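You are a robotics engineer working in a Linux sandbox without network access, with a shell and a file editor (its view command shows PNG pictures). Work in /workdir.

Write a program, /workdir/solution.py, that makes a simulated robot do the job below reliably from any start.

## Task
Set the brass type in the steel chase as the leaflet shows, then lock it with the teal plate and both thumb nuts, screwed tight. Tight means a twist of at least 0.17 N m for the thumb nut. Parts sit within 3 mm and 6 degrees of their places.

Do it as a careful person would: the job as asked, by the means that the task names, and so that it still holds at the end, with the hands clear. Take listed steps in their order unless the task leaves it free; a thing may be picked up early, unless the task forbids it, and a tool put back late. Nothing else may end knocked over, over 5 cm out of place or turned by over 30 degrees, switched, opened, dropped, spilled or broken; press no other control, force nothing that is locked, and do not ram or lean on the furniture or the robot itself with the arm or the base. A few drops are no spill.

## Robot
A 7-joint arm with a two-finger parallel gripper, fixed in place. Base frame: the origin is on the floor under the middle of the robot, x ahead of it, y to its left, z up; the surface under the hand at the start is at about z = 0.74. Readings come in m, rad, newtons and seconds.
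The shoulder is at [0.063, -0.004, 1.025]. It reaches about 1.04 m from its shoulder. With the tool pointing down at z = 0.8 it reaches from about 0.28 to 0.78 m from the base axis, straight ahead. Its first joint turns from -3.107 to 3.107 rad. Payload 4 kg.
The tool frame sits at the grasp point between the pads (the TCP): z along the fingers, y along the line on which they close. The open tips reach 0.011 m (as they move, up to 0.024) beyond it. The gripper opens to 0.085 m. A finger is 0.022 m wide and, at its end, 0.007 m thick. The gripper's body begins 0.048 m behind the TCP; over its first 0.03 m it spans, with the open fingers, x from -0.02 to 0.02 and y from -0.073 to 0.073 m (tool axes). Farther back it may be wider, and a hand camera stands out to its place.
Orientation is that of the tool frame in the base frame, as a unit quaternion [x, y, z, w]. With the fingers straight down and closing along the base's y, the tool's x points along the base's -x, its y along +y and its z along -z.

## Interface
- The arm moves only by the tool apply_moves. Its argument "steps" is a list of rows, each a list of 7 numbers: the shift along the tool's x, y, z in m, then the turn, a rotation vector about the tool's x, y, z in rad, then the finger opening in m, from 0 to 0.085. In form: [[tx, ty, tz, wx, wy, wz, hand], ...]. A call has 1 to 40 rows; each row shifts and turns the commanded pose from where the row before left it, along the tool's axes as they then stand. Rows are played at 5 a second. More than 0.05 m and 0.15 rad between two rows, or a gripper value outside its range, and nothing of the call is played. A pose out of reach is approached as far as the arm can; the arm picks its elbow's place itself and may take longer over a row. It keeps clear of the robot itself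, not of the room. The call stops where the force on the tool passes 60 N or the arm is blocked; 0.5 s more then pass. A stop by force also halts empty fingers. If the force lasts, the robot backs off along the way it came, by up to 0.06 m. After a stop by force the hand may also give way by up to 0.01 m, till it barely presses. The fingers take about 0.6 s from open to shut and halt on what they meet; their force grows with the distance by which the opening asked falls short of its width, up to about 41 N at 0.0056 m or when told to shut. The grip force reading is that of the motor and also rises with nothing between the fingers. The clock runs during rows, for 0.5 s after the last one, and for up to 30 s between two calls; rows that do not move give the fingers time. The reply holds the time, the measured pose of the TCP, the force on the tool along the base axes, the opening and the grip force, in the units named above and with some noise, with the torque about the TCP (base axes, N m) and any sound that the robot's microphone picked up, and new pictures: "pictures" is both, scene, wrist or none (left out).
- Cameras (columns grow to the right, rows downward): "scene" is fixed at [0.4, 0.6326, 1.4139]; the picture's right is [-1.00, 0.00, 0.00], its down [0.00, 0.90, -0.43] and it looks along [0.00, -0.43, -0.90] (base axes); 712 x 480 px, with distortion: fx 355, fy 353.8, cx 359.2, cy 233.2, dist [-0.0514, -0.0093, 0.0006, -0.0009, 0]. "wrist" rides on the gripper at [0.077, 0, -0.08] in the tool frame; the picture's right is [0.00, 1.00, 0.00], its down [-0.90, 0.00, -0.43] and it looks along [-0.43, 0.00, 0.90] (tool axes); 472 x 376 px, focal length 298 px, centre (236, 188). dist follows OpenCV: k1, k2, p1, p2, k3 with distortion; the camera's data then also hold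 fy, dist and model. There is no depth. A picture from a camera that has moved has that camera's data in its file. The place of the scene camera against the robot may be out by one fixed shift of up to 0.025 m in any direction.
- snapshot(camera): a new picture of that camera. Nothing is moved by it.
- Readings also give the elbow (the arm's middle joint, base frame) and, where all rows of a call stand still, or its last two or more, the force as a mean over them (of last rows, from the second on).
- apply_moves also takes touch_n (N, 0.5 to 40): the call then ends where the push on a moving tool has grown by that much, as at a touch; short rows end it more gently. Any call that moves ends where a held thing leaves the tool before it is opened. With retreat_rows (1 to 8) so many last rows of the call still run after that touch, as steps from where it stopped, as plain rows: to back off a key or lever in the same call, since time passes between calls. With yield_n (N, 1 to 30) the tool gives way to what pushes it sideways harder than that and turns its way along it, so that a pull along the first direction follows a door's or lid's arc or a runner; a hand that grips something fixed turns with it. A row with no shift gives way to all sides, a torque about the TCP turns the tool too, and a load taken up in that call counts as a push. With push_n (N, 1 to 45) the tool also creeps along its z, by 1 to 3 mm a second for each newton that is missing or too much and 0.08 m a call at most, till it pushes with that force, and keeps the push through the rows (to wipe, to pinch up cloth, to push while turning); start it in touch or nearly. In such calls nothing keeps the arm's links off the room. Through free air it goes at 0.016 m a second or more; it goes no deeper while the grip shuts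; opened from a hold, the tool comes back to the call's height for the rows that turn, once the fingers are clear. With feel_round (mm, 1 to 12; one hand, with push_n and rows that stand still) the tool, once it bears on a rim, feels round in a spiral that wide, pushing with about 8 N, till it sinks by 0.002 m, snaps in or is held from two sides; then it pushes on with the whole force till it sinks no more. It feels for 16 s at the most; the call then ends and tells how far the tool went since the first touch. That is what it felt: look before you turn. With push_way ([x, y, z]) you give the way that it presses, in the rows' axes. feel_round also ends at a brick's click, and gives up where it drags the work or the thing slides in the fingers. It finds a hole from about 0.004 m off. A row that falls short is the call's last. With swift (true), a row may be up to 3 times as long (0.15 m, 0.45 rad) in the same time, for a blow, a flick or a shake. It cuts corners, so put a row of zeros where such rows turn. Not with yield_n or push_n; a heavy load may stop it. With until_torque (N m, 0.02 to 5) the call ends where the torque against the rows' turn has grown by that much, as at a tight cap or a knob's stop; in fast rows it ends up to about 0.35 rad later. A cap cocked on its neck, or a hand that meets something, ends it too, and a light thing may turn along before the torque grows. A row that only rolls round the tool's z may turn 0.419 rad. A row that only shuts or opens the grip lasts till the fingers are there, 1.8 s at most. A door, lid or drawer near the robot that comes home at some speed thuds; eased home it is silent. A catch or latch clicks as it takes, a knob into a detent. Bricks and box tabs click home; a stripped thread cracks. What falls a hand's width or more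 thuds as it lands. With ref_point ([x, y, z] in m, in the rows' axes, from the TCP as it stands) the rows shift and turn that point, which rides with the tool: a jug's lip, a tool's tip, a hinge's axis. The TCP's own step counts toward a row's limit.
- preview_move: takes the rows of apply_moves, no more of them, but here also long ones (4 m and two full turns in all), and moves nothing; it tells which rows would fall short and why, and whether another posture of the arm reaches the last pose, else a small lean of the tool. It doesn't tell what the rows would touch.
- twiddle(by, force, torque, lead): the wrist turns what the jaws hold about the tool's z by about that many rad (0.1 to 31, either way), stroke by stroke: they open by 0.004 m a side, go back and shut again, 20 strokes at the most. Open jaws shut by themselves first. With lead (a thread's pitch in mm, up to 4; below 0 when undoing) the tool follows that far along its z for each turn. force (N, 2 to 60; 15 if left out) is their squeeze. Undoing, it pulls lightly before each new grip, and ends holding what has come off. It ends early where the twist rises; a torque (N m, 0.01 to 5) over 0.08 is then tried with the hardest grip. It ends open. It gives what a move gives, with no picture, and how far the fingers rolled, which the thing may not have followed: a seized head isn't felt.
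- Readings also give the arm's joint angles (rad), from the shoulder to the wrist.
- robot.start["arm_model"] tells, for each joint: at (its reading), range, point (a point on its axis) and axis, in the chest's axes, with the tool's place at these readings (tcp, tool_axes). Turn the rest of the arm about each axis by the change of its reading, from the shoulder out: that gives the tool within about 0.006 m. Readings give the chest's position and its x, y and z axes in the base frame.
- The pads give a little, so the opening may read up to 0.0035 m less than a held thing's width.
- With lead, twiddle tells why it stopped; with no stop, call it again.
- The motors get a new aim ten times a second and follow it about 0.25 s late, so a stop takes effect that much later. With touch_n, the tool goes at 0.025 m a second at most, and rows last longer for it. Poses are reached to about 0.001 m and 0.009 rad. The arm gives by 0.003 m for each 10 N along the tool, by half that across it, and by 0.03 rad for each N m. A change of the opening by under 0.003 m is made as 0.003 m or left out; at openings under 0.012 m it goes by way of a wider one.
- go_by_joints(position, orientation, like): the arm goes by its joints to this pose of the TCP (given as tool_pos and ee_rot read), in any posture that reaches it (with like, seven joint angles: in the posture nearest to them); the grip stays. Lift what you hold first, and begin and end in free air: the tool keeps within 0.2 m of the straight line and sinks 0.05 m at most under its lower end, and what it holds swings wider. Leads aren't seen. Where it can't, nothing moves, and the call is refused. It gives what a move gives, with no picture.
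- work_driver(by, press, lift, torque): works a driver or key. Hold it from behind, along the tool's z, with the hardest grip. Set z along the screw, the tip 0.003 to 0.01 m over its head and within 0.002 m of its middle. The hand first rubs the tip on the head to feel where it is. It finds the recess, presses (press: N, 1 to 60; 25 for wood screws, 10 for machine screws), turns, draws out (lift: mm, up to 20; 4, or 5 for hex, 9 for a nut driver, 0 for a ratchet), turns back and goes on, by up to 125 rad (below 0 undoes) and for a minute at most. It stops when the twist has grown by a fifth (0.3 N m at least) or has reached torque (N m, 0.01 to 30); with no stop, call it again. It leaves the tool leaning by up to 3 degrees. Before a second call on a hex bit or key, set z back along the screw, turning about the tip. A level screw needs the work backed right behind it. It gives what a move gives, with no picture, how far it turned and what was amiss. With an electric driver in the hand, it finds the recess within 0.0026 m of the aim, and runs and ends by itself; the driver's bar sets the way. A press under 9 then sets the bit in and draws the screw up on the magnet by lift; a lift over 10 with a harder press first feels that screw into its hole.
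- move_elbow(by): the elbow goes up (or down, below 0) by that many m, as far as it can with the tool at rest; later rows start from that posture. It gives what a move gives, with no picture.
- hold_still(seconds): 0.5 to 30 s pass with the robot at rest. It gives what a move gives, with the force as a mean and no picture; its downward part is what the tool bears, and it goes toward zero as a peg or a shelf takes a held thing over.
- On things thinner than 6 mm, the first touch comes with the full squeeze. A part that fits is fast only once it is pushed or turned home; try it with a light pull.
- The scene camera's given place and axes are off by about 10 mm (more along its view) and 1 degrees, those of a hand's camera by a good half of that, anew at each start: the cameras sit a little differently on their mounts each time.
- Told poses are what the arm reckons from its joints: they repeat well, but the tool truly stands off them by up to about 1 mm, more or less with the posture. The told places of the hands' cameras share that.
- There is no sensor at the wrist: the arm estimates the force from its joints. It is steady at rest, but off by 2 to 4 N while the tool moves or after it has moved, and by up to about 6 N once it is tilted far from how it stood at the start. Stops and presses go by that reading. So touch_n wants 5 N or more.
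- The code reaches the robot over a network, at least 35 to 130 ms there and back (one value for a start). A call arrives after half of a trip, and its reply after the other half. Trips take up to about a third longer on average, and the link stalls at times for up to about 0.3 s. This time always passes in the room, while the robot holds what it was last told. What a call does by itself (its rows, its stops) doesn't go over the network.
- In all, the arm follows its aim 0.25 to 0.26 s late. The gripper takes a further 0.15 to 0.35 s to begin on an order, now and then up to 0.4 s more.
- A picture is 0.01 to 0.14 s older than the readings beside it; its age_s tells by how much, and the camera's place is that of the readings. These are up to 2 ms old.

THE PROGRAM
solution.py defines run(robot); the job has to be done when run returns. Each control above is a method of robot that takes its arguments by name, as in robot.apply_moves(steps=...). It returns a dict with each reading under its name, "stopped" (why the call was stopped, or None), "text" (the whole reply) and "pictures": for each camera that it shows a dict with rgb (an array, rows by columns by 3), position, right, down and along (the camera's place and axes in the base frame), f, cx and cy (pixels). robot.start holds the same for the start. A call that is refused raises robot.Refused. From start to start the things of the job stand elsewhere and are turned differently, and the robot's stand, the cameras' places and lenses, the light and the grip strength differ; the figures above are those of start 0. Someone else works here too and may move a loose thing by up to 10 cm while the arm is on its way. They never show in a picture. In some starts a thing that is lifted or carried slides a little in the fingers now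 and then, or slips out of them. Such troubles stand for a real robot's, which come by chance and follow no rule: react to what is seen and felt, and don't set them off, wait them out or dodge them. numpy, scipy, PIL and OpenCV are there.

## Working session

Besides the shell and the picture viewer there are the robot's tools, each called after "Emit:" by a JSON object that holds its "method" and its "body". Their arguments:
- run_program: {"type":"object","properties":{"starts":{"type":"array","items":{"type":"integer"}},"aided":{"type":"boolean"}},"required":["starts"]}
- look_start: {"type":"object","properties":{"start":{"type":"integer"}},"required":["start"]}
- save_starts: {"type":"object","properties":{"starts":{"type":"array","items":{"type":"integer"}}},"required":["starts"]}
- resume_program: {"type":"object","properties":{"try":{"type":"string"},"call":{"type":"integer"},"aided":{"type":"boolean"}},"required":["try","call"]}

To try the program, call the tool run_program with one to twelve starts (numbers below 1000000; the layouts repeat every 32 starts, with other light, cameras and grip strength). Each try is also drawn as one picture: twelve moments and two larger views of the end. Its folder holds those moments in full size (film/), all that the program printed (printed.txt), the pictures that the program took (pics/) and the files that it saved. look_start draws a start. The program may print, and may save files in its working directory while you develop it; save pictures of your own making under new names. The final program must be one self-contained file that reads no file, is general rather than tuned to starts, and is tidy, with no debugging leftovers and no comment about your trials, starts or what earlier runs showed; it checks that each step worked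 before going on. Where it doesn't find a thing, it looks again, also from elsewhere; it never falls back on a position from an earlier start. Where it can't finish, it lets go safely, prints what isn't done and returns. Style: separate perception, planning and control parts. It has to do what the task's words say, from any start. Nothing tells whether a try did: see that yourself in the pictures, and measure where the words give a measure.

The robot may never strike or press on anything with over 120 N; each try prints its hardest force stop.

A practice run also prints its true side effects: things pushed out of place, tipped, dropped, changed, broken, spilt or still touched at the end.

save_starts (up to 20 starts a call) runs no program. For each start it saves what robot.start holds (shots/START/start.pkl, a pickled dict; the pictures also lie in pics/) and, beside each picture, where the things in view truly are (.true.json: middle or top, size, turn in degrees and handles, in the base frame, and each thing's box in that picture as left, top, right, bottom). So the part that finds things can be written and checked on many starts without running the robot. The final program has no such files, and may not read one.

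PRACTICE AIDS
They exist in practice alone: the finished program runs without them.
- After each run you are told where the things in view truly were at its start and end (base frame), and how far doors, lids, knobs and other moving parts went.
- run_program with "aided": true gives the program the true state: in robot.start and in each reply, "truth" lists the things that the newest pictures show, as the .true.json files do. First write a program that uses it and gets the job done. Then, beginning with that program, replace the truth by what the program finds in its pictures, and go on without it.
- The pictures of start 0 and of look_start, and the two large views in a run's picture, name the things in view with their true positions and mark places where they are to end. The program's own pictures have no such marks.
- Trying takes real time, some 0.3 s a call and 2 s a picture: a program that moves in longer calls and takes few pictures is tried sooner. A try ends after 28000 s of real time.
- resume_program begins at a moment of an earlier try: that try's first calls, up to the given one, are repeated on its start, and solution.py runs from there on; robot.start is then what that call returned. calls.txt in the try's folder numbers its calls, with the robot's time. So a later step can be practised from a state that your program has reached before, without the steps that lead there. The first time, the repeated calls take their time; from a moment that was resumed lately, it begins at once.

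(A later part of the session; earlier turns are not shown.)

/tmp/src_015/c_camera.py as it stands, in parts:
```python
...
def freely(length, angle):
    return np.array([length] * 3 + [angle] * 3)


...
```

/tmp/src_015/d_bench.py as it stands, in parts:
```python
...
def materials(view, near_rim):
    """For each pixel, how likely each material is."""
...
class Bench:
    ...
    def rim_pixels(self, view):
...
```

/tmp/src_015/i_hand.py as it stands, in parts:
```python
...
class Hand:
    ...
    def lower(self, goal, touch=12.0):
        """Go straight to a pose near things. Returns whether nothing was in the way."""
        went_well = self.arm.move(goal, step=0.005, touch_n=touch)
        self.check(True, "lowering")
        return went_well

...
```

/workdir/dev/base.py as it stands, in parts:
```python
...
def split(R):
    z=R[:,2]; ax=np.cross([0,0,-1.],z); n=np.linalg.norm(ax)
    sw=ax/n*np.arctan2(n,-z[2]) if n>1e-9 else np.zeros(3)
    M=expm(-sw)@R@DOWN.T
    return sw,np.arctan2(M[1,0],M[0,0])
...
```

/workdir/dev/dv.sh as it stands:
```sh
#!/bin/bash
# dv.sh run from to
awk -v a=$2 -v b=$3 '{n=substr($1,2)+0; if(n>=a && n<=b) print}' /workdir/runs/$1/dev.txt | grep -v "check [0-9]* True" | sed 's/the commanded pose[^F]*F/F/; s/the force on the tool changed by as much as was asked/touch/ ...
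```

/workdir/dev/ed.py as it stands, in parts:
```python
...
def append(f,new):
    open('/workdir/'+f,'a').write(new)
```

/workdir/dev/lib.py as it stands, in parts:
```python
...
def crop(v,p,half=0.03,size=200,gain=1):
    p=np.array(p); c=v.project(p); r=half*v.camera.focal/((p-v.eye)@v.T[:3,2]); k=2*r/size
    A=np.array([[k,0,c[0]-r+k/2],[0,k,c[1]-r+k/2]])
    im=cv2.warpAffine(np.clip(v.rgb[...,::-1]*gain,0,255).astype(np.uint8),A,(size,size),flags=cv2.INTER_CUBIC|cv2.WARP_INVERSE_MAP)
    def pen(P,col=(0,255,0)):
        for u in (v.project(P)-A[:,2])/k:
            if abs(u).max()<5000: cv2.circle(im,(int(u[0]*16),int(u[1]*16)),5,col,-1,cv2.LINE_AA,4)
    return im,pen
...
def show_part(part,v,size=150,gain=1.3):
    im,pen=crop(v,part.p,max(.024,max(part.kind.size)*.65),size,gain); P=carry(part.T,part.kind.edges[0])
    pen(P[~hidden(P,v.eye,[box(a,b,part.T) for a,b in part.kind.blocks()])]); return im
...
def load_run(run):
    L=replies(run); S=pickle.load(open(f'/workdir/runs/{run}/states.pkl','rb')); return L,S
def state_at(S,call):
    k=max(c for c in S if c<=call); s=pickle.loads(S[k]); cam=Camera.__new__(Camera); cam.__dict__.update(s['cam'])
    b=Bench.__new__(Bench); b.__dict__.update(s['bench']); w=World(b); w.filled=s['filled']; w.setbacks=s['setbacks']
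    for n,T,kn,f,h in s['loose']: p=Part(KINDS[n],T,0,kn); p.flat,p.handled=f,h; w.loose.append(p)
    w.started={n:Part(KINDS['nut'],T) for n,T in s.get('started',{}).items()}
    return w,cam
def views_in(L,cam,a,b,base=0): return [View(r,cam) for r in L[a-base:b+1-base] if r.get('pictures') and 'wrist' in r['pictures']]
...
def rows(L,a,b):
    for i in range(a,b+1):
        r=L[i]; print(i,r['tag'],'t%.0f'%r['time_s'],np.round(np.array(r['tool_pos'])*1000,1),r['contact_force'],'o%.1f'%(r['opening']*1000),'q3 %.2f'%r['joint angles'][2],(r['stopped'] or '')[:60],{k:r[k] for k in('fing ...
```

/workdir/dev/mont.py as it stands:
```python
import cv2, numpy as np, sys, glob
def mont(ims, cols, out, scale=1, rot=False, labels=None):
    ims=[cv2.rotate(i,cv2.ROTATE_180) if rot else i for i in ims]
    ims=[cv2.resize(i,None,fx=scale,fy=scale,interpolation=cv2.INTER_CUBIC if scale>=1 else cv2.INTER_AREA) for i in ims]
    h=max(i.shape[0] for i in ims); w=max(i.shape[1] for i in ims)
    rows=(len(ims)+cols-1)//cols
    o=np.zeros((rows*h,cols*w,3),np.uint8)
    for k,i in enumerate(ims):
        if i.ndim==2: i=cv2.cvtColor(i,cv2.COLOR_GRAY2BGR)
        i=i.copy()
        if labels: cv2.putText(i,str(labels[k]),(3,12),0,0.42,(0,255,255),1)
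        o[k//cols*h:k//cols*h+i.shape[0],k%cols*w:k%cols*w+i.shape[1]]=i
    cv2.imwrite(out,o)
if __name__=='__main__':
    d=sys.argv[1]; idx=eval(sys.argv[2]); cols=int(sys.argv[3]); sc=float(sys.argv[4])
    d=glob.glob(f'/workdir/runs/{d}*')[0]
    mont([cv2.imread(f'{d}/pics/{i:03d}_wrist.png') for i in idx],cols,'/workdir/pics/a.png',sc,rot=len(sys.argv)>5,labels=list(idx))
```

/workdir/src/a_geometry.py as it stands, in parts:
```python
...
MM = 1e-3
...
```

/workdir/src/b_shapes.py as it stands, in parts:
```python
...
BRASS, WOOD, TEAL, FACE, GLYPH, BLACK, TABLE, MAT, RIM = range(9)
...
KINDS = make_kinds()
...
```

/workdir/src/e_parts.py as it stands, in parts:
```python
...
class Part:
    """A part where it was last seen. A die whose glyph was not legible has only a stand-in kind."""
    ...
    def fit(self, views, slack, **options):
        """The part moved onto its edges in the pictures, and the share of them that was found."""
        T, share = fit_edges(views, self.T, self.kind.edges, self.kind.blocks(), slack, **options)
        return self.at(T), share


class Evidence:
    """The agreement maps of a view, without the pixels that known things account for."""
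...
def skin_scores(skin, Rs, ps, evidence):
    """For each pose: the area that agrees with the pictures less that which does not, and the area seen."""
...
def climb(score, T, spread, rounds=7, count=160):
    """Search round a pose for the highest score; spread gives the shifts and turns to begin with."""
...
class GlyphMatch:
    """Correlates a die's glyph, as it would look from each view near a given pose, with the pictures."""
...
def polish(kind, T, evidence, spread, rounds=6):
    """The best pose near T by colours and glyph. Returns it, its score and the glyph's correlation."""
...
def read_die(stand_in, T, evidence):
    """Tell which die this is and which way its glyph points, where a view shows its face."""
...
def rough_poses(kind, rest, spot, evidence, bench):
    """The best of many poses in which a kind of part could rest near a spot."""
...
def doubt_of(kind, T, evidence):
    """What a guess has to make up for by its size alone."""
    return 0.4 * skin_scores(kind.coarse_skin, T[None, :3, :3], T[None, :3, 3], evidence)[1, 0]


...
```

```bash
cd /workdir/dev; cat > /tmp/a.py <<'E'
from lib import *
L,S=load_run('017_start5')
rows(L,178,203)
for i in (184,186,190,201): print(i,L[i]['text'][:900]); print(L[i]['joint angles'], L[i]['ee_rot'])
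for i in range(178,204):
    if L[i].get('truth'): print(i,[(t['name'],np.round(np.array(t['centre'])*1000),t.get('tilt')) for t in L[i]['truth'] if 'k' in t['name'].lower().split()[1:2]])
E
python3 /tmp/a.py 2>&1 || (cp /tmp/a.py ./a_tmp.py; python3 a_tmp.py); sed -n 180,204p ../runs/017_start5/calls.txt | cut -c1-260
```

```text
Traceback (most recent call last):
  File "/tmp/a.py", line 1, in <module>
    from lib import *
ModuleNotFoundError: No module named 'lib'
178 examine t294 [769.9 294.7 812. ] [-1.4, -1.6, -0.1] o85.3 q3 0.16  
179 hover_over t298 [782.3 294.1 813.2] [-1.2, -0.2, 1.8] o30.3 q3 0.02  
180 hover_over t299 [782.  294.1 812.9] [-1.7, -0.4, 1.4] o30.3 q3 0.02  
181 take t301 [782.3 294.6 768.6] [-2.1, -1.7, 1.3] o30.3 q3 0.02  
182 take t303 [782.4 294.7 769.1] [-2.0, -1.7, 1.6] o18.4 q3 0.02  
183 take t304 [782.4 294.9 784.6] [-2.0, -1.4, 1.4] o18.7 q3 0.02  
184 take t305 [782.2 295.4 816.5] [-2.1, -1.4, 0.1] o18.4 q3 0.02  
185 put_down t308 [511.1 336.7 817.2] [-0.2, -0.3, 0.0] o18.4 q3 -0.40  
186 put_down t310 [511.5 338.4 784.6] [-1.0, -1.6, 1.1] o18.4 q3 -0.38 stopped in row 10: the force on the tool changed by as much  
187 put_down t312 [511.4 338.8 816.6] [-0.4, -1.1, -0.5] o18.4 q3 -0.40  
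188 raise_elbow t313 [511.  338.7 816.2] [-1.3, -1.0, -0.7] o18.4 q3 -0.25  
189 put_down t313 [511.3 338.4 817.4] [-0.9, -1.2, -0.4] o18.4 q3 -0.24  
190 put_down t316 [511.9 339.8 784.3] [-1.7, -1.1, 1.2] o18.4 q3 -0.24 stopped in row 10: the force on the tool changed by as much  
191 put_down t317 [512.5 339.  817. ] [-1.2, -0.3, -0.3] o18.4 q3 -0.25  
192 put_down t320 [508.  378.6 817.1] [-2.2, -1.4, -0.3] o18.4 q3 0.48  
193 put_down t323 [508.6 378.3 784.1] [-0.9, -1.6, 1.4] o18.4 q3 0.47 stopped in row 10: the force on the tool changed by as much  
194 put_down t324 [508.4 378.2 817.6] [-1.4, -0.6, 0.4] o18.4 q3 0.49  
195 raise_elbow t325 [508.4 378.3 817.1] [-1.6, -0.4, 0.7] o18.4 q3 0.39  
196 put_down t327 [508.3 413.9 817.3] [-1.1, -0.3, -0.1] o18.4 q3 0.25  
197 put_down t329 [509.8 412.5 784.4] [-1.5, -1.0, 1.3] o18.4 q3 0.25 stopped in row 10: the force on the tool changed by as much  
198 put_down t330 [509.3 412.7 816.5] [-1.4, -1.0, -0.1] o18.4 q3 0.25  
199 put_down t334 [511.3 170.8 818. ] [-3.0, -0.3, -0.9] o18.4 q3 -0.54  
200 put_down t336 [512.5 170.9 784.2] [-1.5, -1.8, 1.6] o18.4 q3 -0.51 stopped in row 10: the force on the tool changed by as much  
201 None t337 [512.6 171.  784.2] [-1.7, -1.8, 1.3] o18.4 q3 -0.51 stopped in row 3: the force on the tool changed by as much a 
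202 let_go t339 [512.6 171.1 784.2] [-1.6, -0.5, 0.7] o26.5 q3 -0.51  
203 None t340 [512.1 170.2 812.4] [-1.4, -1.7, -0.3] o26.5 q3 -0.53  
184 time_s: 305.2
tool_pos: [0.7822, 0.2954, 0.8165]
ee_rot: [0.982, 0.157, 0.104, -0.015]
contact_force: [-2.1, -1.4, 0.1]
wrist_torque: [0.11, -0.23, 0.23]
opening: 0.0184
finger_force: 30.0
joint angles: [0.398, 1.278, 0.023, 0.38, -0.002, 1.274, -0.075]
elbow: [0.4331, 0.1511, 1.147]
joints allow a turn about the tool's z of: [2.967, -3.142]
chest position: [-0.0, -0.0001, 1.0247]
chest axes: [[1.0, 0.0, 0.0], [0.0, 1.0, 0.0], [0.0, 0.0, 1.0]]
[0.398, 1.278, 0.023, 0.38, -0.002, 1.274, -0.075] [0.982, 0.157, 0.104, -0.015]
186 time_s: 310.4
tool_pos: [0.5115, 0.3384, 0.7846]
ee_rot: [0.702, 0.704, 0.075, -0.075]
contact_force: [-1.0, -1.6, 1.1]
wrist_torque: [0.15, -0.1, 0.1]
opening: 0.0184
finger_force: 29.9
joint angles: [0.318, 0.866, -0.384, 1.536, 0.178, 0.672, 0.883]
elbow: [0.3649, 0.0938, 1.3]
joints allow a turn about the tool's z of: [4.887, -2.793]
chest position: [-0.0, -0.0001, 1.0247]
chest axes: [[1.0, 0.0, 0.0], [0.0, 1.0, 0.0], [0.0, 0.0, 1.0]]
stopped in row 10: the force on the tool changed by as much as was asked; the commanded pose now lies on the row's line, as far along as the tool got
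[0.318, 0.866, -0.384, 1.536, 0.178, 0.672, 0.883] [0.702, 0.704, 0.075, -0.075]
190 time_s: 316.1
tool_pos: [0.5119, 0.3398, 0.7843]
ee_rot: [0.702, 0.705, 0.075, -0.07]
contact_force: [-1.7, -1.1, 1.2]
wrist_torque: [-0.01, -0.03, 0.13]
opening: 0.0184
finger_force: 30.2
joint angles: [0.408, 0.841, -0.237, 1.538, 0.007, 0.663, 1.012]
elbow: [0.349, 0.1191, 1.3071]
joints allow a turn about the tool's z of: [4.887, -2.793]
chest position: [-0.0, -0.0001, 1.0247]
chest axes: [[1.0, 0.0, 0.0], [0.0, 1.0, 0.0], [0.0, 0.0, 1.0]]
stopped in row 10: the force on the tool changed by as much as was asked; the commanded pose now lies on the row's line, as far along as the tool got
[0.408, 0.841, -0.237, 1.538, 0.007, 0.663, 1.012] [0.702, 0.705, 0.075, -0.07]
201 time_s: 337.4
tool_pos: [0.5126, 0.171, 0.7842]
ee_rot: [0.573, 0.813, 0.058, -0.084]
contact_force: [-1.7, -1.8, 1.3]
wrist_torque: [0.2, -0.34, 0.1]
opening: 0.0184
finger_force: 29.9
joint angles: [-0.084, 0.829, -0.508, 1.689, 0.25, 0.721, 1.445]
elbow: [0.3669, -0.0321, 1.3112]
joints allow a turn about the tool's z of: [5.585, -2.269]
chest position: [-0.0, -0.0001, 1.0247]
chest axes: [[1.0, 0.0, 0.0], [0.0, 1.0, 0.0], [0.0, 0.0, 1.0]]
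stopped in row 3: the force on the tool changed by as much as was asked; the commanded pose now lies on the row's line, as far along as the tool got
[-0.084, 0.829, -0.508, 1.689, 0.25, 0.721, 1.445] [0.573, 0.813, 0.058, -0.084]
178 [('letter k die', array([787., 295., 752.]), 0)]
179 [('letter k die', array([787., 295., 752.]), 0)]
180 [('letter k die', array([787., 295., 752.]), 0)]
181 [('letter k die', array([787., 295., 752.]), 0)]
182 [('letter k die', array([787., 295., 752.]), 0)]
183 [('letter k die', array([787., 295., 752.]), 0)]
184 [('letter k die', array([787., 296., 784.]), 0)]
185 [('letter k die', array([512., 340., 784.]), 0)]
186 [('letter k die', array([512., 342., 752.]), 0)]
187 [('letter k die', array([512., 342., 784.]), 0)]
188 [('letter k die', array([512., 342., 783.]), 0)]
189 [('letter k die', array([512., 342., 785.]), 0)]
190 [('letter k die', array([513., 343., 752.]), 0)]
191 [('letter k die', array([513., 342., 784.]), 1)]
192 [('letter k die', array([513., 377., 784.]), 1)]
193 [('letter k die', array([514., 377., 752.]), 0)]
194 [('letter k die', array([513., 377., 785.]), 0)]
195 [('letter k die', array([513., 377., 784.]), 0)]
196 [('letter k die', array([513., 414., 785.]), 0)]
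197 [('letter k die', array([515., 413., 752.]), 0)]
198 [('letter k die', array([514., 413., 784.]), 0)]
199 [('letter k die', array([510., 174., 785.]), 0)]
200 [('letter k die', array([512., 174., 752.]), 1)]
201 [('letter k die', array([512., 174., 752.]), 0)]
202 [('letter k die', array([512., 174., 752.]), 0)]
203 [('letter k die', array([512., 174., 752.]), 0)]
180 298.7 s apply_moves
181 301.1 s apply_moves
182 302.6 s apply_moves
183 304.0 s apply_moves
184 305.2 s apply_moves
185 307.8 s apply_moves
186 310.4 s apply_moves
187 311.5 s apply_moves
188 312.7 s move_elbow
189 313.4 s apply_moves
190 316.1 s apply_moves
191 317.4 s apply_moves
192 320.5 s apply_moves
193 323.1 s apply_moves
194 324.3 s apply_moves
195 325.3 s move_elbow
196 326.7 s apply_moves
197 329.4 s apply_moves
198 330.5 s apply_moves
199 333.7 s apply_moves
200 336.2 s apply_moves
201 337.4 s apply_moves
202 338.9 s apply_moves
203 339.8 s apply_moves
204 341.3 s move_elbow
```

```bash
cd /workdir; rm -f dev/a_tmp.py; dev/dv.sh 017_start6 500 680 200 | head -70; head -3 runs/017_start6/dev.txt | cut -c1-900
```

```text
#500 hover [0. 0. 0.] [0. 0. 0.] lean 49 spare 15
#504 took w21.1 [ 0. -0.2 0.8] [-0.1 -0. 0. ] F [-1.9 -0.6 -3.5]
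#507 STOP put_down row 10: touch; F [-0.7, -1.1, 0.4] p [382. 414.6 772.1]
#507 let go F [-0.7 -1.1 0.4] p [382. 414.6 772.1]
#509 put K?@[398 413 749] t90f lean 40
#509 == place 10 O cpu 41
#518 examine K?@[398 413 749] t90f -> K?@[399 412 751] t180f d [ 1.3 -0.5 1.5]
#520 hover [0. 0. 0.] [0. 0. 0.] lean 39 spare 15
#524 took w20.0 [0.3 0. 0.1] [ 0. -0.2 -0. ] F [-0.9 0.8 -2.9]
#526 let go F [-3.3 -3.1 2.7] p [413.4 407.5 769.2]
#528 put K?@[398 413 749] t90f lean 49
#528 == place 10 O cpu 42
#540 examine K?@[398 413 749] t90f -> K?@[399 413 751] t180f d [ 1.3 -0.1 2.3]
#543 hover [0. 0. 0.] [0. 0. 0.] lean 50 spare 15
#547 took w20.0 [ 0. 0. -0.6] [ 0.1 0. -0. ] F [-2.6 -1.6 -3.3]
#550 let go F [-1.7 -2.9 8.4] p [383.2 415.5 770. ]
#552 put K?@[398 413 749] t90f lean 40
#552 == place 10 O cpu 44
#562 examine K?@[398 413 749] t90f -> K?@[398 413 751] t180f d [-0.2 0.2 1.5]
#564 hover [0. 0. 0.] [0. 0. 0.] lean 39 spare 15
#568 took w21.1 [-0.8 0. 0. ] [ 0. -0.2 -0. ] F [-1.3 0.7 -2.9]
#570 let go F [-2.7 -0.8 4.8] p [413.5 408.2 768.5]
#572 put K?@[398 413 749] t90f lean 49
#572 == place 10 O cpu 45
#582 examine K?@[398 413 749] t90f -> K?@[399 413 751] t180f d [1.6 0.1 2.3]
#585 hover [0. 0. 0.] [0. 0. 0.] lean 50 spare 15
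#589 took w21.1 [ 0. 0.1 -0.7] [ 0.2 -0. -0. ] F [-1.4 -2.3 -4. ]
#592 let go F [-2.3 -2.4 10.1] p [383.9 414.2 771.1]
#594 put K?@[398 413 749] t90f lean 40
#594 == place 10 O cpu 47
#604 examine K?@[398 413 749] t90f -> K?@[399 412 751] t180f d [ 1.4 -0.7 1.5]
#607 hover [0. 0. 0.] [0. 0. 0.] lean 39 spare 15
#611 took w21.1 [-0.9 0. -0. ] [-0. -0.3 -0. ] F [ 0.5 -1.1 -0.1]
#614 let go F [-3.6 -2.5 7. ] p [412.6 407.3 769.8]
#616 put K?@[398 413 749] t90f lean 49
#616 == place 10 O cpu 49
#627 examine K?@[398 413 749] t90f -> K?@[398 412 751] t180f d [ 0.7 -0.7 2.3]
#630 hover [0. 0. 0.] [0. 0. 0.] lean 50 spare 15
#634 took w20.9 [ 0. -0.4 0.7] [-0.3 -0. 0. ] F [-3.6 -1.6 -2.8]
#637 let go F [-1.3 -3. 9.2] p [382. 415.7 771.6]
#639 put K?@[398 413 749] t90f lean 39
#639 == place 10 O cpu 51
#649 examine K?@[398 413 749] t90f -> K?@[398 413 751] t180f d [-0.1 0.5 1.5]
#652 hover [0. 0. 0.] [0. 0. 0.] lean 39 spare 15
#656 took w21.1 [0.2 0. 0.2] [-0. -0.1 -0. ] F [ 0.2 -0.8 -2.7]
#658 let go F [-3.3 -2.8 5.1] p [413.9 407.1 770. ]
#660 put K?@[398 413 749] t90f lean 49
#660 == place 10 O cpu 52
#673 examine K?@[398 413 749] t90f -> K?@[400 412 751] t180f d [ 2.3 -0.5 2.3]
#676 hover [0. 0. 0.] [0. 0. 0.] lean 49 spare 15
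#680 took w21.1 [ 0. -1.3 -0. ] [-0. 0. 0.] F [-2.6 -0.8 -3. ]
#0  BYJOINTS [-0.1  0.5  0.6  1.4 -0.3  1.4 -2.4]
#33 sweep
#72 survey 21 ['plate@[ 391 -342  750] t8', 'K?@[481 411 749] t90f', 'spacer@[ 441 -114  749] t0f', 'spacer@[ 474 -145  755] t0f', 'spacer@[ 427 -233  755] t0f', 'spacer@[405   7 749] t0f', 'nut@[ 541 -262  751] t0f', 'star@[464 274 757] t0f', 'K@[629 277 751] t0f', 'A@[457 345 757] t0f', 'nut@[ 504 -374  748] t23', 'N@[511 294 757] t0f', 'leaf@[567 404 751] t0f', 'border@[ 506 -203  757] t0f', 'U@[604 181 755] t15', 'Y@[502 245 757] t0f', 'T@[459 144 751] t0f', 'H@[516 161 757] t0f', 'heart@[581 303 757] t0f', 'K?@[638 -33 751] t0f', 'star@[657 -58 751] t0f']
```

```bash
cd /workdir/dev; dev=1; ./dv.sh 017_start6 440 500 200; cat > t40.py <<'E'
from lib import *
L,S=load_run('017_start6')
w,cam=state_at(S,552)
ims=[]
for a,b in ((553,562),(573,582)):
    V=views_in(L,cam,a,b)
    for v in V:
        ims.append(crop(v,(0.398,0.413,0.751),0.03,220,1.3)[0])
        print((v.eye-np.array((0.398,0.413,0.751)))*1000)
    print([ (t['name'],t['centre'],t.get('tilt'),t.get('yaw')) for t in L[b]['truth'] if ' o ' in t['name']])
cv2.imwrite('/tmp/o.png',np.vstack([np.hstack(ims[:4]),np.hstack(ims[4:8])]))
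E
python3 t40.py; sed -n 1,110p ../src/b_shapes.py
```

```text
#440 bring hold [-0. -0.1 0.3] [-0. 0. -0.] chase [ 0.3 -0.1 0. ] [-0. 0. -0.]
#447 let go F [ 0.9 -2.9 -1.8] p [511.4 61.1 786.7]
#450 == place 10 O cpu 36
#459 examine K?@[638 -33 751] t0f -> border?@[647 -45 751] t0f d [ 9.6 -12.1 0. ]
#461 hover [0. 0. 0.] [0. 0. 0.] lean 0 spare 15
#465 took w20.0 [-0.2 0. -0.9] [-0. -0.2 -0. ] F [ 0.8 0.1 -4. ]
#468 let go F [-2.5 -0.4 1.3] p [644. 177.9 769.7]
#470 put border?@[638 173 751] t0f lean 0
#470 == place 10 O cpu 37
#479 examine K?@[481 411 749] t90f -> K?@[482 409 751] t180f d [ 0.5 -2.3 2.3]
#481 hover [0. 0. 0.] [0. 0. 0.] lean 0 spare 15
#485 took w23.1 [-0.3 0. -0.2] [ 0. -0. -0.] F [-0.8 -0.3 -2.2]
#487 let go F [-3.7 -2. 6.4] p [399.1 413.5 771.6]
#489 put K?@[398 413 751] t180f lean 0
#489 == place 10 O cpu 39
#498 examine K?@[398 413 751] t180f -> K?@[398 411 751] t180f d [ 0.2 -2.1 -0. ]
#500 hover [0. 0. 0.] [0. 0. 0.] lean 49 spare 15
[-108.42    17.69    90.863]
[  6.917  97.01  103.252]
[108.313 -18.933  91.661]
[ -18.983 -108.818   90.966]
[('letter o die', [0.398, 0.413, 0.752], 180, -10.0)]
[-103.263   36.849   89.251]
[ 25.275  92.332 105.003]
[103.33  -36.966  89.802]
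[ -50.17  -131.438  115.923]
[('letter o die', [0.399, 0.413, 0.75], 90, -110.0)]


# =============================================================================
# Shapes: the parts (origin in the middle, x along the row, y glyph-up, z out of the face)
# =============================================================================

BRASS, WOOD, TEAL, FACE, GLYPH, BLACK, TABLE, MAT, RIM = range(9)
DEPTH, DIE_HEIGHT, RELIEF = 0.020, 0.023, 0.003
MAT_HEIGHT = 0.006
LEAFLET_WIDTH, LEAFLET_HEIGHT = 0.43, 0.33
PLATE_SIZE, HOLE_X, HOLE_RADIUS = (0.0538, 0.1159, 0.0098), 0.011, 0.00355
NUT_RADIUS, NUT_HEIGHT, NUT_WALL, BORE_RADIUS = 0.0121, 0.0117, 0.010, 0.0031


def arc(x, y, a, b, start, end, n):
    return [(x + a * np.cos(t), y + b * np.sin(t)) for t in np.radians(np.linspace(start, end, n))]


def mirrored(half):
    return half + [(-x, y) for x, y in half[::-1] if x]


def half_turned(half):
    return half + [(-x, -y) for x, y in half]


# The width of each die and the outlines of its glyph as it looks from above, in millimetres.
GLYPHS = {
    "K": (18.4, [[(7.8, -8), (7.8, 8), (4.3, 8), (4.3, 1.3), (-3.5, 8), (-7.8, 8), (-1.2, 1.2), (-7.8, -8),
                  (-3.8, -8), (1.6, -0.8), (4.3, -3), (4.3, -8)]]),
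    "N": (19.9, [half_turned([(8.4, -8), (8.4, 8), (5.4, 8), (-5.1, -2.6), (-5.1, 8)])]),
    "A": (19.7, [mirrored([(3.5, -4.7), (4.7, -8), (8.3, -8), (2.1, 8)]), [(-2.1, -1.3), (0, 4.3), (2.1, -1.3)]]),
    "H": (20.4, [mirrored([(5.3, -1.7), (5.3, -8), (8.7, -8), (8.7, 8), (5.3, 8), (5.3, 1.7)])]),
    "T": (16.3, [mirrored([(1.7, -8), (1.7, 4.7), (6.7, 4.7), (6.7, 8)])]),
    "U": (21.6, [arc(0, -1, 9.2, 7, 180, 360, 11) + [(9.2, 8), (5.8, 8)] + arc(0, -1, 5.8, 3.6, 360, 180, 9)
                 + [(-5.8, 8), (-9.2, 8)]]),
    "O": (20.8, [arc(0, 0, 8.9, 8, 0, 340, 18), arc(0, 0, 5.5, 4.8, 340, 0, 18)]),
    "Y": (18.9, [mirrored([(1.6, -8), (1.6, -1), (8.3, 8), (4.2, 8), (0, 2.3)])]),
    "heart": (15.9, [mirrored([(0, -6.3), (1.9, -3.8)] + arc(3.1, 2.6, 3.25, 4.1, -35, 150, 7) + [(0, 4)])]),
    "leaf": (17.6, [[(0.85, -7.9)] + arc(0, 1.9, 4.55, 6.4, -79, 259, 14) + [(-0.85, -7.9)],
                    [(-0.35, -3), (0.35, -3), (0.35, 5.5), (-0.35, 5.5)]]),
    "star": (17.9, [[(r * np.cos(t), r * np.sin(t) - 0.6)
                     for r, t in zip((7.9, 3.3) * 5, np.radians(90 + 36 * np.arange(10)))]]),
    "border": (52.4, [half_turned([(23, 0), (17.9, 5.15), (13.4, 0.7), (8.9, 5.15), (4.5, 0.7), (0, 5.15),
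                                   (-4.5, 0.7), (-8.9, 5.15), (-13.4, 0.7), (-17.9, 5.15)])]),
}


def face_points(low, high, step):
    """Points spread over the faces of a box, with their normals and areas."""
    low, high = np.array(low), np.array(high)
    points, normals, areas = [], [], []
    for axis, side in itertools.product(range(3), (-1, 1)):
        counts = np.where(np.arange(3) == axis, 1, np.ceil((high - low) / step)).astype(int)
        cells = (np.indices(counts).reshape(3, -1).T + 0.5) / counts
        cells[:, axis] = side > 0
        points.append(low + cells * (high - low))
        normals += [side * np.eye(3)[axis]] * len(cells)
        areas += [np.prod(np.delete(high - low, axis)) / len(cells)] * len(cells)
    return np.vstack(points), np.array(normals), np.array(areas)


def box_lines(low, high):
    loop = [(low[0], low[1]), (high[0], low[1]), (high[0], high[1]), (low[0], high[1])]
    return loop_lines(loop, high[2]) + loop_lines(loop, low[2]) + [((*p, low[2]), (*p, high[2])) for p in loop]


def circle_lines(x, y, z, radius, n):
    radius /= np.cos(np.pi / n)
    return loop_lines(arc(x, y, radius, radius, 0, 360 - 360 / n, n), z)


class Kind:
    """The shape and look of one kind of part.

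    turns are the rotations that leave it as it was; rests are the ways in which it can lie.
    """

    def __init__(self, name, size, material, glyph=None, turns=(np.eye(3),), rests=(np.eye(3),)):
        self.name, self.size, self.material = name, np.array(size), material
        self.glyph, self.turns, self.rests = glyph, turns, rests
        self.half = self.size / 2
        self.body = (-self.half, self.half - RELIEF * UP * (glyph is not None))
        self.coarse_skin, self.fine_skin = [self.skin(max(self.size) ** 0.5 * k) for k in (0.036, 0.014)]
        self.edges = along_lines(self.lines(), 1.2 * MM)

    def skin(self, step):
        points, normals, areas = face_points(*self.body, step)
        materials = np.full(len(points), self.material)
        if self.glyph is not None:
            materials[normals[:, 2] > 0] = FACE
        return points, normals, areas, materials

    def lines(self):
        lines = box_lines(*self.blocks()[0])
        for loop in self.glyph or []:
            lines += loop_lines(np.array(loop) * MM, self.half[2])
        return lines

    def blocks(self):
        bevel = 0.2 * MM * (self.material == WOOD)
        return [(self.body[0] + bevel, self.body[1] - bevel)]


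class Plate(Kind):
    def lines(self):
        return box_lines(*self.body) + [line for s in (-1, 1)
                                        for line in circle_lines(HOLE_X, s * STUD_Y, self.half[2], HOLE_RADIUS, 14)]
```

View /tmp/o.png

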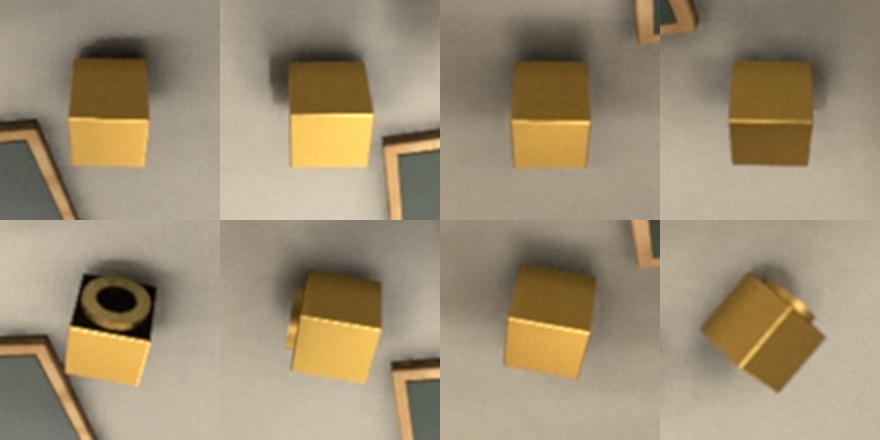

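```bash
cd /workdir/dev; sed -n 110,169p ../src/b_shapes.py; cat > t41.py <<'E'
from lib import *
L,S=load_run('017_start6')
w,cam=state_at(S,572)
V=views_in(L,cam,573,582); ev=[Evidence(v,w.bench) for v in V]; spot=np.array([.399,.413,.751]); bench=w.bench; evidence=ev
guesses = [(*rough_poses(KINDS[name], rest, spot, evidence, bench), KINDS[name]) for name in ("K", "border", "spacer") for rest in KINDS[name].rests]
guesses.sort(key=lambda guess: -guess[0])
for score,T,kind in guesses:
    spread = freely(0.012 * max(kind.size) ** 0.4, 0.003 / max(kind.size)); spread[3:5] = 0.003 / min(kind.size[:2])
    T2,s2=climb(lambda Rs, ps: skin_scores(kind.coarse_skin, Rs, ps, evidence)[0], T, spread)
    p=read_die(kind,T2,evidence) if kind.glyph else None
    print(kind.name,round(score*1e3,2),T[:3,2],round(s2*1e3,2),T2[:3,2],T2[:3,3]*1000,round((s2-doubt_of(kind,T2,evidence))*1e3,2),p and (p.kind.name,p.score,p.score-doubt_of(p.kind,p.T,evidence)))
ims=[]
for v in V:
    m=materials(v,w.bench.rim_pixels(v)); 
    class X: pass
    v2=copy.copy(v); v2.rgb=np.dstack([m[GLYPH],m[BRASS],m[BLACK]]).astype(np.float32)*255
    ims.append(crop(v2,spot,0.03,220)[0])
cv2.imwrite('/tmp/o.png',np.hstack(ims))
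E
python3 t41.py
```

```text
class Nut(Kind):
    def skin(self, step):
        points, normals, areas = face_points(self.body[0] + (NUT_HEIGHT - NUT_WALL) * UP, self.body[1], step)
        radii = np.hypot(points[:, 0], points[:, 1])
        wall = normals[:, 2] == 0
        normals[wall, :2] = points[wall, :2] / radii[wall, None]
        points[wall, :2] = normals[wall, :2] * NUT_RADIUS
        areas[wall] *= np.pi / 4
        keep = wall | ((radii < NUT_RADIUS) & (radii > BORE_RADIUS))
        return points[keep], normals[keep], areas[keep], np.full(keep.sum(), self.material)

    def lines(self):
        return circle_lines(0, 0, self.half[2], NUT_RADIUS, 36) + circle_lines(0, 0, self.half[2], BORE_RADIUS, 14)

    def blocks(self):
        return []


def make_kinds():
    same, half_turn = np.eye(3), rot_z(np.pi)
    on_sides = (same, rot_x(np.pi), rot_x(np.pi / 2), rot_x(-np.pi / 2), rot_y(np.pi / 2), rot_y(-np.pi / 2))
    flips = (same, rot_x(np.pi), rot_y(np.pi), half_turn)
    kinds = [Kind(name, (width * MM, DEPTH, DIE_HEIGHT), BRASS, loops, rests=on_sides[:4 if name == "border" else 6])
             for name, (width, loops) in GLYPHS.items()]
    kinds += [Kind("spacer", (0.014, DEPTH, DEPTH), WOOD, turns=[rot_x(a) @ f for a in (0, np.pi / 2) for f in flips],
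                   rests=(same, rot_y(np.pi / 2))),
              Plate("plate", PLATE_SIZE, TEAL, turns=flips[:2]),
              Nut("nut", (2 * NUT_RADIUS, 2 * NUT_RADIUS, NUT_HEIGHT), BRASS,
                  turns=[rot_z(a) for a in np.radians(np.arange(0, 360, 20))])]
    kinds = {kind.name: kind for kind in kinds}
    for name in ("H", "N", "O", "border"):
        kinds[name].turns = (same, half_turn)
    return kinds


KINDS = make_kinds()

# The forme as the leaflet sets it: each row from the closed end of its channel on.
ROWS = (("spacer", "K", "N", "A", "H", "T", "spacer"),
        ("spacer", "heart", "U", "O", "Y", "leaf", "spacer"),
        ("border", "star", "border"))


def make_places():
    """Each kind of part with its pose in the chase, in the leaflet's order."""
    places = []
    for number, row in enumerate(ROWS):
        x = 0.0
        for kind in map(KINDS.get, row):
            places.append((kind, shift(x + kind.half[0], (1 - number) * ROW_PITCH, kind.half[2])))
            x += kind.size[0]
    places.append((KINDS["plate"], shift(STUD_X - HOLE_X, 0, PLATE_SIZE[2] / 2)))
    return places + [(KINDS["nut"], shift(STUD_X, s * STUD_Y, PLATE_SIZE[2] + NUT_HEIGHT / 2)) for s in (1, -1)]


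PLACES = make_places()
PLATE = sum(map(len, ROWS))
NUTS = (PLATE + 1, PLATE + 2)
PLACE_SLACK, PLACE_TURN = 2 * MM, np.radians(5)
K 13.69 [-0.866  0.5    0.   ] 14.32 [-0.831  0.55  -0.08 ] [398.189 413.838 748.986] 8.01 None
K 13.69 [-0.866  0.5    0.   ] 14.32 [-0.831  0.55  -0.08 ] [398.189 413.838 748.986] 8.01 None
K 13.66 [-0.866  0.5    0.   ] 14.47 [-0.787  0.608 -0.099] [398.189 413.976 748.754] 8.12 None
K 13.66 [-0.866  0.5    0.   ] 14.47 [-0.787  0.608 -0.099] [398.189 413.976 748.754] 8.12 None
K 12.42 [ 0. -0. -1.] 14.56 [ 0.028 -0.039 -0.999] [399.893 412.922 747.557] 8.28 None
K 10.73 [0. 0. 1.] 10.66 [0.071 0.029 0.997] [399.82  413.077 751.509] 4.38 None
border -1.55 [-0.259 -0.966  0.   ] 0.83 [-0.295 -0.953 -0.068] [412.683 406.79  745.16 ] -12.11 None
border -1.55 [-0.259 -0.966  0.   ] 0.83 [-0.295 -0.953 -0.068] [412.683 406.79  745.16 ] -12.11 None
spacer -3.02 [0. 0. 1.] -3.09 [-0.014 -0.007  1.   ] [397.264 414.296 748.532] -7.83 None
spacer -3.28 [0.259 0.966 0.   ] -3.09 [ 0.35   0.931 -0.102] [398.572 413.263 746.528] -8.16 None
border -4.97 [ 0.  0. -1.] -2.61 [ 0.213 -0.183 -0.96 ] [401.898 412.022 745.84 ] -15.6 None
border -6.82 [0. 0. 1.] -3.14 [0.347 0.01  0.938] [413.19  406.772 746.942] -16.05 None
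```

```bash
cd /workdir; head -3 runs/017_start2/dev.txt | cut -c1-900; dev/dv.sh 017_start2 235 330 260; echo ...; dev/dv.sh 017_start2 570 1100 260 | grep -v "hover\|bring\|let go"
```

```text
#0  BYJOINTS [ 0.5  0.2 -0.2  1.5  0.1  1.4  2.4]
#34 sweep
#73 survey 21 ['plate@[ 512 -221  750] t6', 'spacer@[577  -5 756] t0f', 'K?@[602 290 745] t172', 'spacer@[507 -60 756] t0f', 'spacer@[543  43 750] t0f', 'spacer@[463  57 750] t0f', 'border@[559 -46 757] t0f', 'U@[494 451 757] t0f', 'K?@[640 559 746] t162', 'nut@[ 693 -190  745] t0f', 'nut@[740 -98 745] t0f', 'star@[501 351 757] t0f', 'Y@[599 406 757] t0f', 'heart@[593 466 757] t0f', 'A@[500 491 757] t0f', 'N@[552 451 757] t0f', 'H@[465 407 757] t0f', 'nut@[724 -37 755] t8', 'K@[654 445 751] t0f', 'leaf@[521 549 751] t0f', 'leaf@[703 -38 751] t0f']
#241 examine K?@[412 394 749] t90f -> T@[413 396 748] t90f d [ 1.3 1.4 -1. ]
#244 MISHAP the T is not where it was seen
#244 search [413.3 395.9 747.7]
#253 found ['K?@[414 396 751] t180f', 'U@[494 451 757] t0f', 'star@[501 351 757] t0f']
#253 == place 5 T cpu 31
#263 examine K?@[414 396 751] t180f -> T@[413 396 748] t90f d [-0.7 -0.3 -3.4]
#266 MISHAP the T is not where it was seen
#266 search [413.2 395.8 747.7]
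#275 found ['K?@[414 396 751] t180f', 'U@[494 451 757] t0f', 'star@[501 351 757] t0f']
#275 == place 5 T cpu 34
#285 examine K?@[414 396 751] t180f -> T@[413 396 748] t90f d [-0.6 -0.6 -3.3]
#288 MISHAP the T is not where it was seen
#288 search [413.4 395.7 747.7]
#297 found ['K?@[414 396 751] t180f', 'U@[494 451 757] t0f', 'star@[501 351 757] t0f']
#297 == place 5 T cpu 37
#307 examine K?@[414 396 751] t180f -> T@[414 396 748] t90f d [-0.4 -0.2 -3.4]
#310 MISHAP the T is not where it was seen
#310 search [413.6 396.1 747.7]
#320 found ['K?@[414 396 751] t180f', 'U@[494 451 757] t0f', 'star@[501 351 757] t0f']
#320 == place 5 T cpu 39
#330 examine K?@[414 396 751] t180f -> K?@[414 396 745] t172 d [ 0.3 -0.2 -5.5]
...
#574 took w20.1 [ 0.7 0. -0.3] [ 0. -0. 0.] F [-2.9 0.7 0. ]
#585 == place 12 leaf cpu 51
#591 examine leaf@[703 -38 751] t0f -> border?@[719 -32 751] t0f d [15.2 5.9 -0. ]
#591 MISHAP there is no way to take the border
#591 search [718.6 -32.3 751. ]
#601 found ['star@[703 -40 751] t0f', 'nut@[740 -98 745] t0f']
#601 == place 12 leaf cpu 56
#608 examine leaf@[521 549 751] t0f -> leaf@[522 549 751] t0f d [ 0.1 -0.4 0. ]
#614 took w20.1 [-0. 0. -0.7] [-0. -0.1 0. ] F [-0.1 2.6 -2.2]
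#626 == place 13 spacer cpu 57
#632 examine spacer@[507 -60 756] t0f -> spacer@[507 -60 756] t0f d [0. 0.1 0. ]
#639 took w20.1 [ 0. 0. -0.4] [ 0. 0.2 -0. ] F [1.1 0.5 0.5]
#650 == place 14 border cpu 58
#656 examine border@[559 -46 757] t0f -> border@[559 -46 757] t0f d [ 0.1 -0.1 0. ]
#663 took w20.1 [-1. 0. -0.5] [-0. 0. 0.] F [-0.5 2.5 -1.7]
#674 == place 15 star cpu 59
#681 examine star@[501 351 757] t0f -> star@[501 351 757] t0f d [ 0.1 -0.1 0. ]
#687 took w20.1 [0.5 0. 0.5] [ 0. -0.1 0. ] F [-1.9 1.5 -1.7]
#700 == place 16 border cpu 60
#707 examine star@[703 -40 751] t0f -> border?@[719 -32 751] t0f d [15.8 7.4 -0. ]
#707 MISHAP there is no way to take the border
#707 search [718.7 -32.2 751. ]
#716 found ['star@[703 -40 751] t0f', 'nut@[740 -98 745] t0f']
#716 == place 16 border cpu 65
#723 examine star@[703 -40 751] t0f -> border?@[719 -32 751] t0f d [16.3 7.1 0. ]
#723 MISHAP there is no way to take the border
#723 search [719.1 -32.5 751. ]
#733 found ['star@[703 -39 751] t0f', 'nut@[740 -98 745] t0f']
#733 == place 16 border cpu 70
#733 sweep
#773 == place 16 border cpu 90
#773 sweep
#812 == place 16 border cpu 111
#812 sweep
#857 == place 16 border cpu 117
#866 examine K?@[741 -99 744] t104 -> nut@[740 -98 745] t0f d [-1.2 1.3 1.2]
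#866 == place 16 border cpu 118
#875 examine border?@[719 -33 751] t0f -> border?@[718 -33 751] t0f d [-1.2 -0.4 -0. ]
#875 MISHAP there is no way to take the border
#875 search [718. -33.4 751. ]
#884 found ['star@[703 -40 751] t0f', 'nut@[740 -98 745] t0f']
#884 == place 16 border cpu 124
#884 sweep
#923 == place 16 border cpu 142
#925 MISHAP there is no clear look at the border
#925 search [754.2 778. 749.5]
#930 found []
#930 == place 16 border cpu 142
#934 examine border?@[850 656 742] t169 -> None d 
#934 MISHAP the border is not where it was seen
#934 search [849.6 655.8 742.4]
#939 found []
#939 == place 16 border cpu 142
```

```bash
cd /workdir/dev; cat > t42.py <<'E'
from lib import *
L,S=load_run('017_start2')
w,cam=state_at(S,700)
out=[]
for a,b,p,h in ((701,707,(0.719,-0.033,0.751),0.06),(708,716,(0.719,-0.033,0.751),0.06),(254,266,(0.414,0.396,0.75),0.03),(267,275,(0.414,0.396,0.75),0.03)):
    V=views_in(L,cam,a,b); ims=[crop(v,p,h,220,1.3)[0] for v in V]
    print([((v.eye-np.array(p))*1000).round() for v in V])
    out.append(np.hstack((ims+[np.zeros_like(ims[0])]*5)[:5]))
    print([ (t['name'],t['centre'],t.get('tilt'),t.get('yaw')) for t in L[b]['truth'] if np.linalg.norm(np.array(t['centre'])-p)<.07])
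cv2.imwrite('/tmp/o.png',np.vstack(out)); print(w.bench.middle)
E
python3 t42.py
```

```text
[array([-47.,  76., 127.]), array([ 32.,  -8., 148.]), array([-59., -86., 127.])]
[]
[array([-79., -72., 235.]), array([ 71., -78., 236.]), array([ 80.,  71., 236.]), array([-71.,  81., 236.])]
[]
[array([-133.,  -69.,  129.]), array([-53., 106., 101.]), array([107.,  52., 101.]), array([  53., -106.,  102.]), array([-114.,  -43.,   88.])]
[('letter t die', [0.414, 0.396, 0.748], 90, 40.0)]
[array([-108.,   -5.,  236.]), array([ -7., 107., 237.]), array([106.,   7., 237.]), array([   5., -107.,  237.])]
[('letter t die', [0.414, 0.396, 0.748], 90, 40.0)]
[0.562 0.168 0.752]
```

View /tmp/o.png

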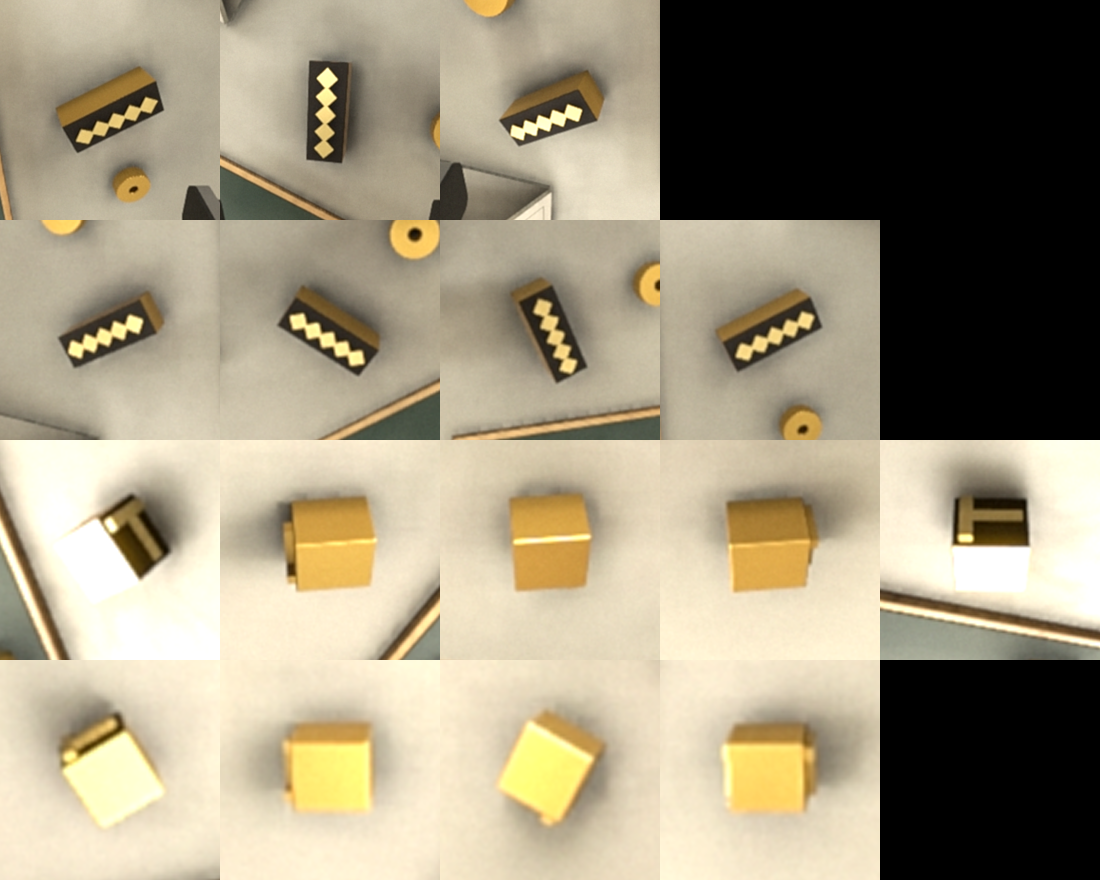

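```bash
cd /workdir/dev; cat > t43.py <<'E'
from lib import *
L,S=load_run('017_start2')
w,cam=state_at(S,700)
out=[]
for a,b in ((701,707),(708,716)):
  V=views_in(L,cam,a,b); ev=[Evidence(v,w.bench) for v in V]; spot=np.array([.719,-.033,.751]); bench=w.bench; evidence=ev
  guesses = [(*rough_poses(KINDS[name], rest, spot, evidence, bench), KINDS[name]) for name in ("K", "border", "spacer") for rest in KINDS[name].rests]
  guesses.sort(key=lambda guess: -guess[0])
  for score,T,kind in guesses[:5]:
    spread = freely(0.012 * max(kind.size) ** 0.4, 0.003 / max(kind.size)); spread[3:5] = 0.003 / min(kind.size[:2])
    T2,s2=climb(lambda Rs, ps: skin_scores(kind.coarse_skin, Rs, ps, evidence)[0], T, spread)
    p=read_die(kind,T2,evidence) if kind.glyph else None
    print(kind.name,round(score*1e3,2),T[:3,2],round(s2*1e3,2),T2[:3,2],T2[:3,3]*1000,round((s2-doubt_of(kind,T2,evidence))*1e3,2),p and (p.kind.name,p.score,p.score-doubt_of(p.kind,p.T,evidence)))
    if kind.name=='border' and T2[2,2]>.9:
        print('  polish',polish(kind,T2,evidence,freely(MM,.06))[1:], [len(GlyphMatch(kind,T2,[e]).terms) for e in evidence])
        P=Part(kind,T2).fit(V,freely(2*MM,.1)); print(P[1],P[0].p)
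        out.append(np.hstack(([show_part(P[0],v,260,1) for v in V]+[np.zeros((260,260,3),np.uint8)])[:4]))
  ims=[]
  for e in ev:
    v2=copy.copy(e.view); v2.rgb=np.dstack([e.free,e.free*(1+v2.agreement[FACE])/2,e.free*(1+v2.agreement[BRASS])/2]).astype(np.float32)*255
    ims.append(crop(v2,spot,0.04,260)[0])
  out.append(np.hstack((ims+[np.zeros((260,260,3),np.uint8)])[:4]))
cv2.imwrite('/tmp/o.png',np.vstack(out)); print(w.bench.leaflet)
E
python3 t43.py
```

```text
border 9.36 [0. 0. 1.] 11.4 [-0.091 -0.03   0.995] [717.122 -32.876 753.946] 6.56 None
  polish (0.009962667266248471, None) [0, 0, 0]
0.7948717948717948 [ 0.718 -0.033  0.752]
K 5.41 [0. 0. 1.] 8.51 [-0.025 -0.061  0.998] [703.239 -38.813 751.719] 4.64 None
border 5.2 [ 0.5   -0.866  0.   ] 6.57 [ 0.43  -0.858  0.282] [719.668 -33.285 747.347] 2.19 None
border 5.2 [ 0.5   -0.866  0.   ] 6.57 [ 0.43  -0.858  0.282] [719.668 -33.285 747.347] 2.19 None
border 4.14 [ 0. -0. -1.] 6.6 [ 0.069  0.245 -0.967] [717.934 -32.735 749.441] 2.25 None
border 5.8 [0. 0. 1.] 7.73 [-0.102 -0.018  0.995] [717.476 -32.796 753.945] 4.22 None
  polish (0.006721240911524751, None) [0, 0, 0, 0]
0.879222972972973 [ 0.718 -0.033  0.751]
K 3.88 [0. 0. 1.] 6.22 [-0.065 -0.017  0.998] [703.574 -38.935 751.272] 3.28 ('star', 0.006685079313343374, np.float64(0.0037062754499238154))
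border 3.0 [ 0.5   -0.866  0.   ] 4.56 [ 0.425 -0.858  0.288] [719.506 -33.015 749.821] 1.22 None
border 3.0 [ 0.5   -0.866  0.   ] 4.56 [ 0.425 -0.858  0.288] [719.506 -33.015 749.821] 1.22 None
border 2.9 [ 0. -0. -1.] 3.41 [-0.013  0.051 -0.999] [719.151 -32.203 748.173] 0.21 None
[(array([[-0.184,  0.49 , -0.852,  0.846],
       [-0.983, -0.092,  0.159,  0.19 ],
       [ 0.   ,  0.867,  0.498,  0.881],
       [ 0.   ,  0.   ,  0.   ,  1.   ]]), array([0.26 , 0.165, 0.006]))]
```

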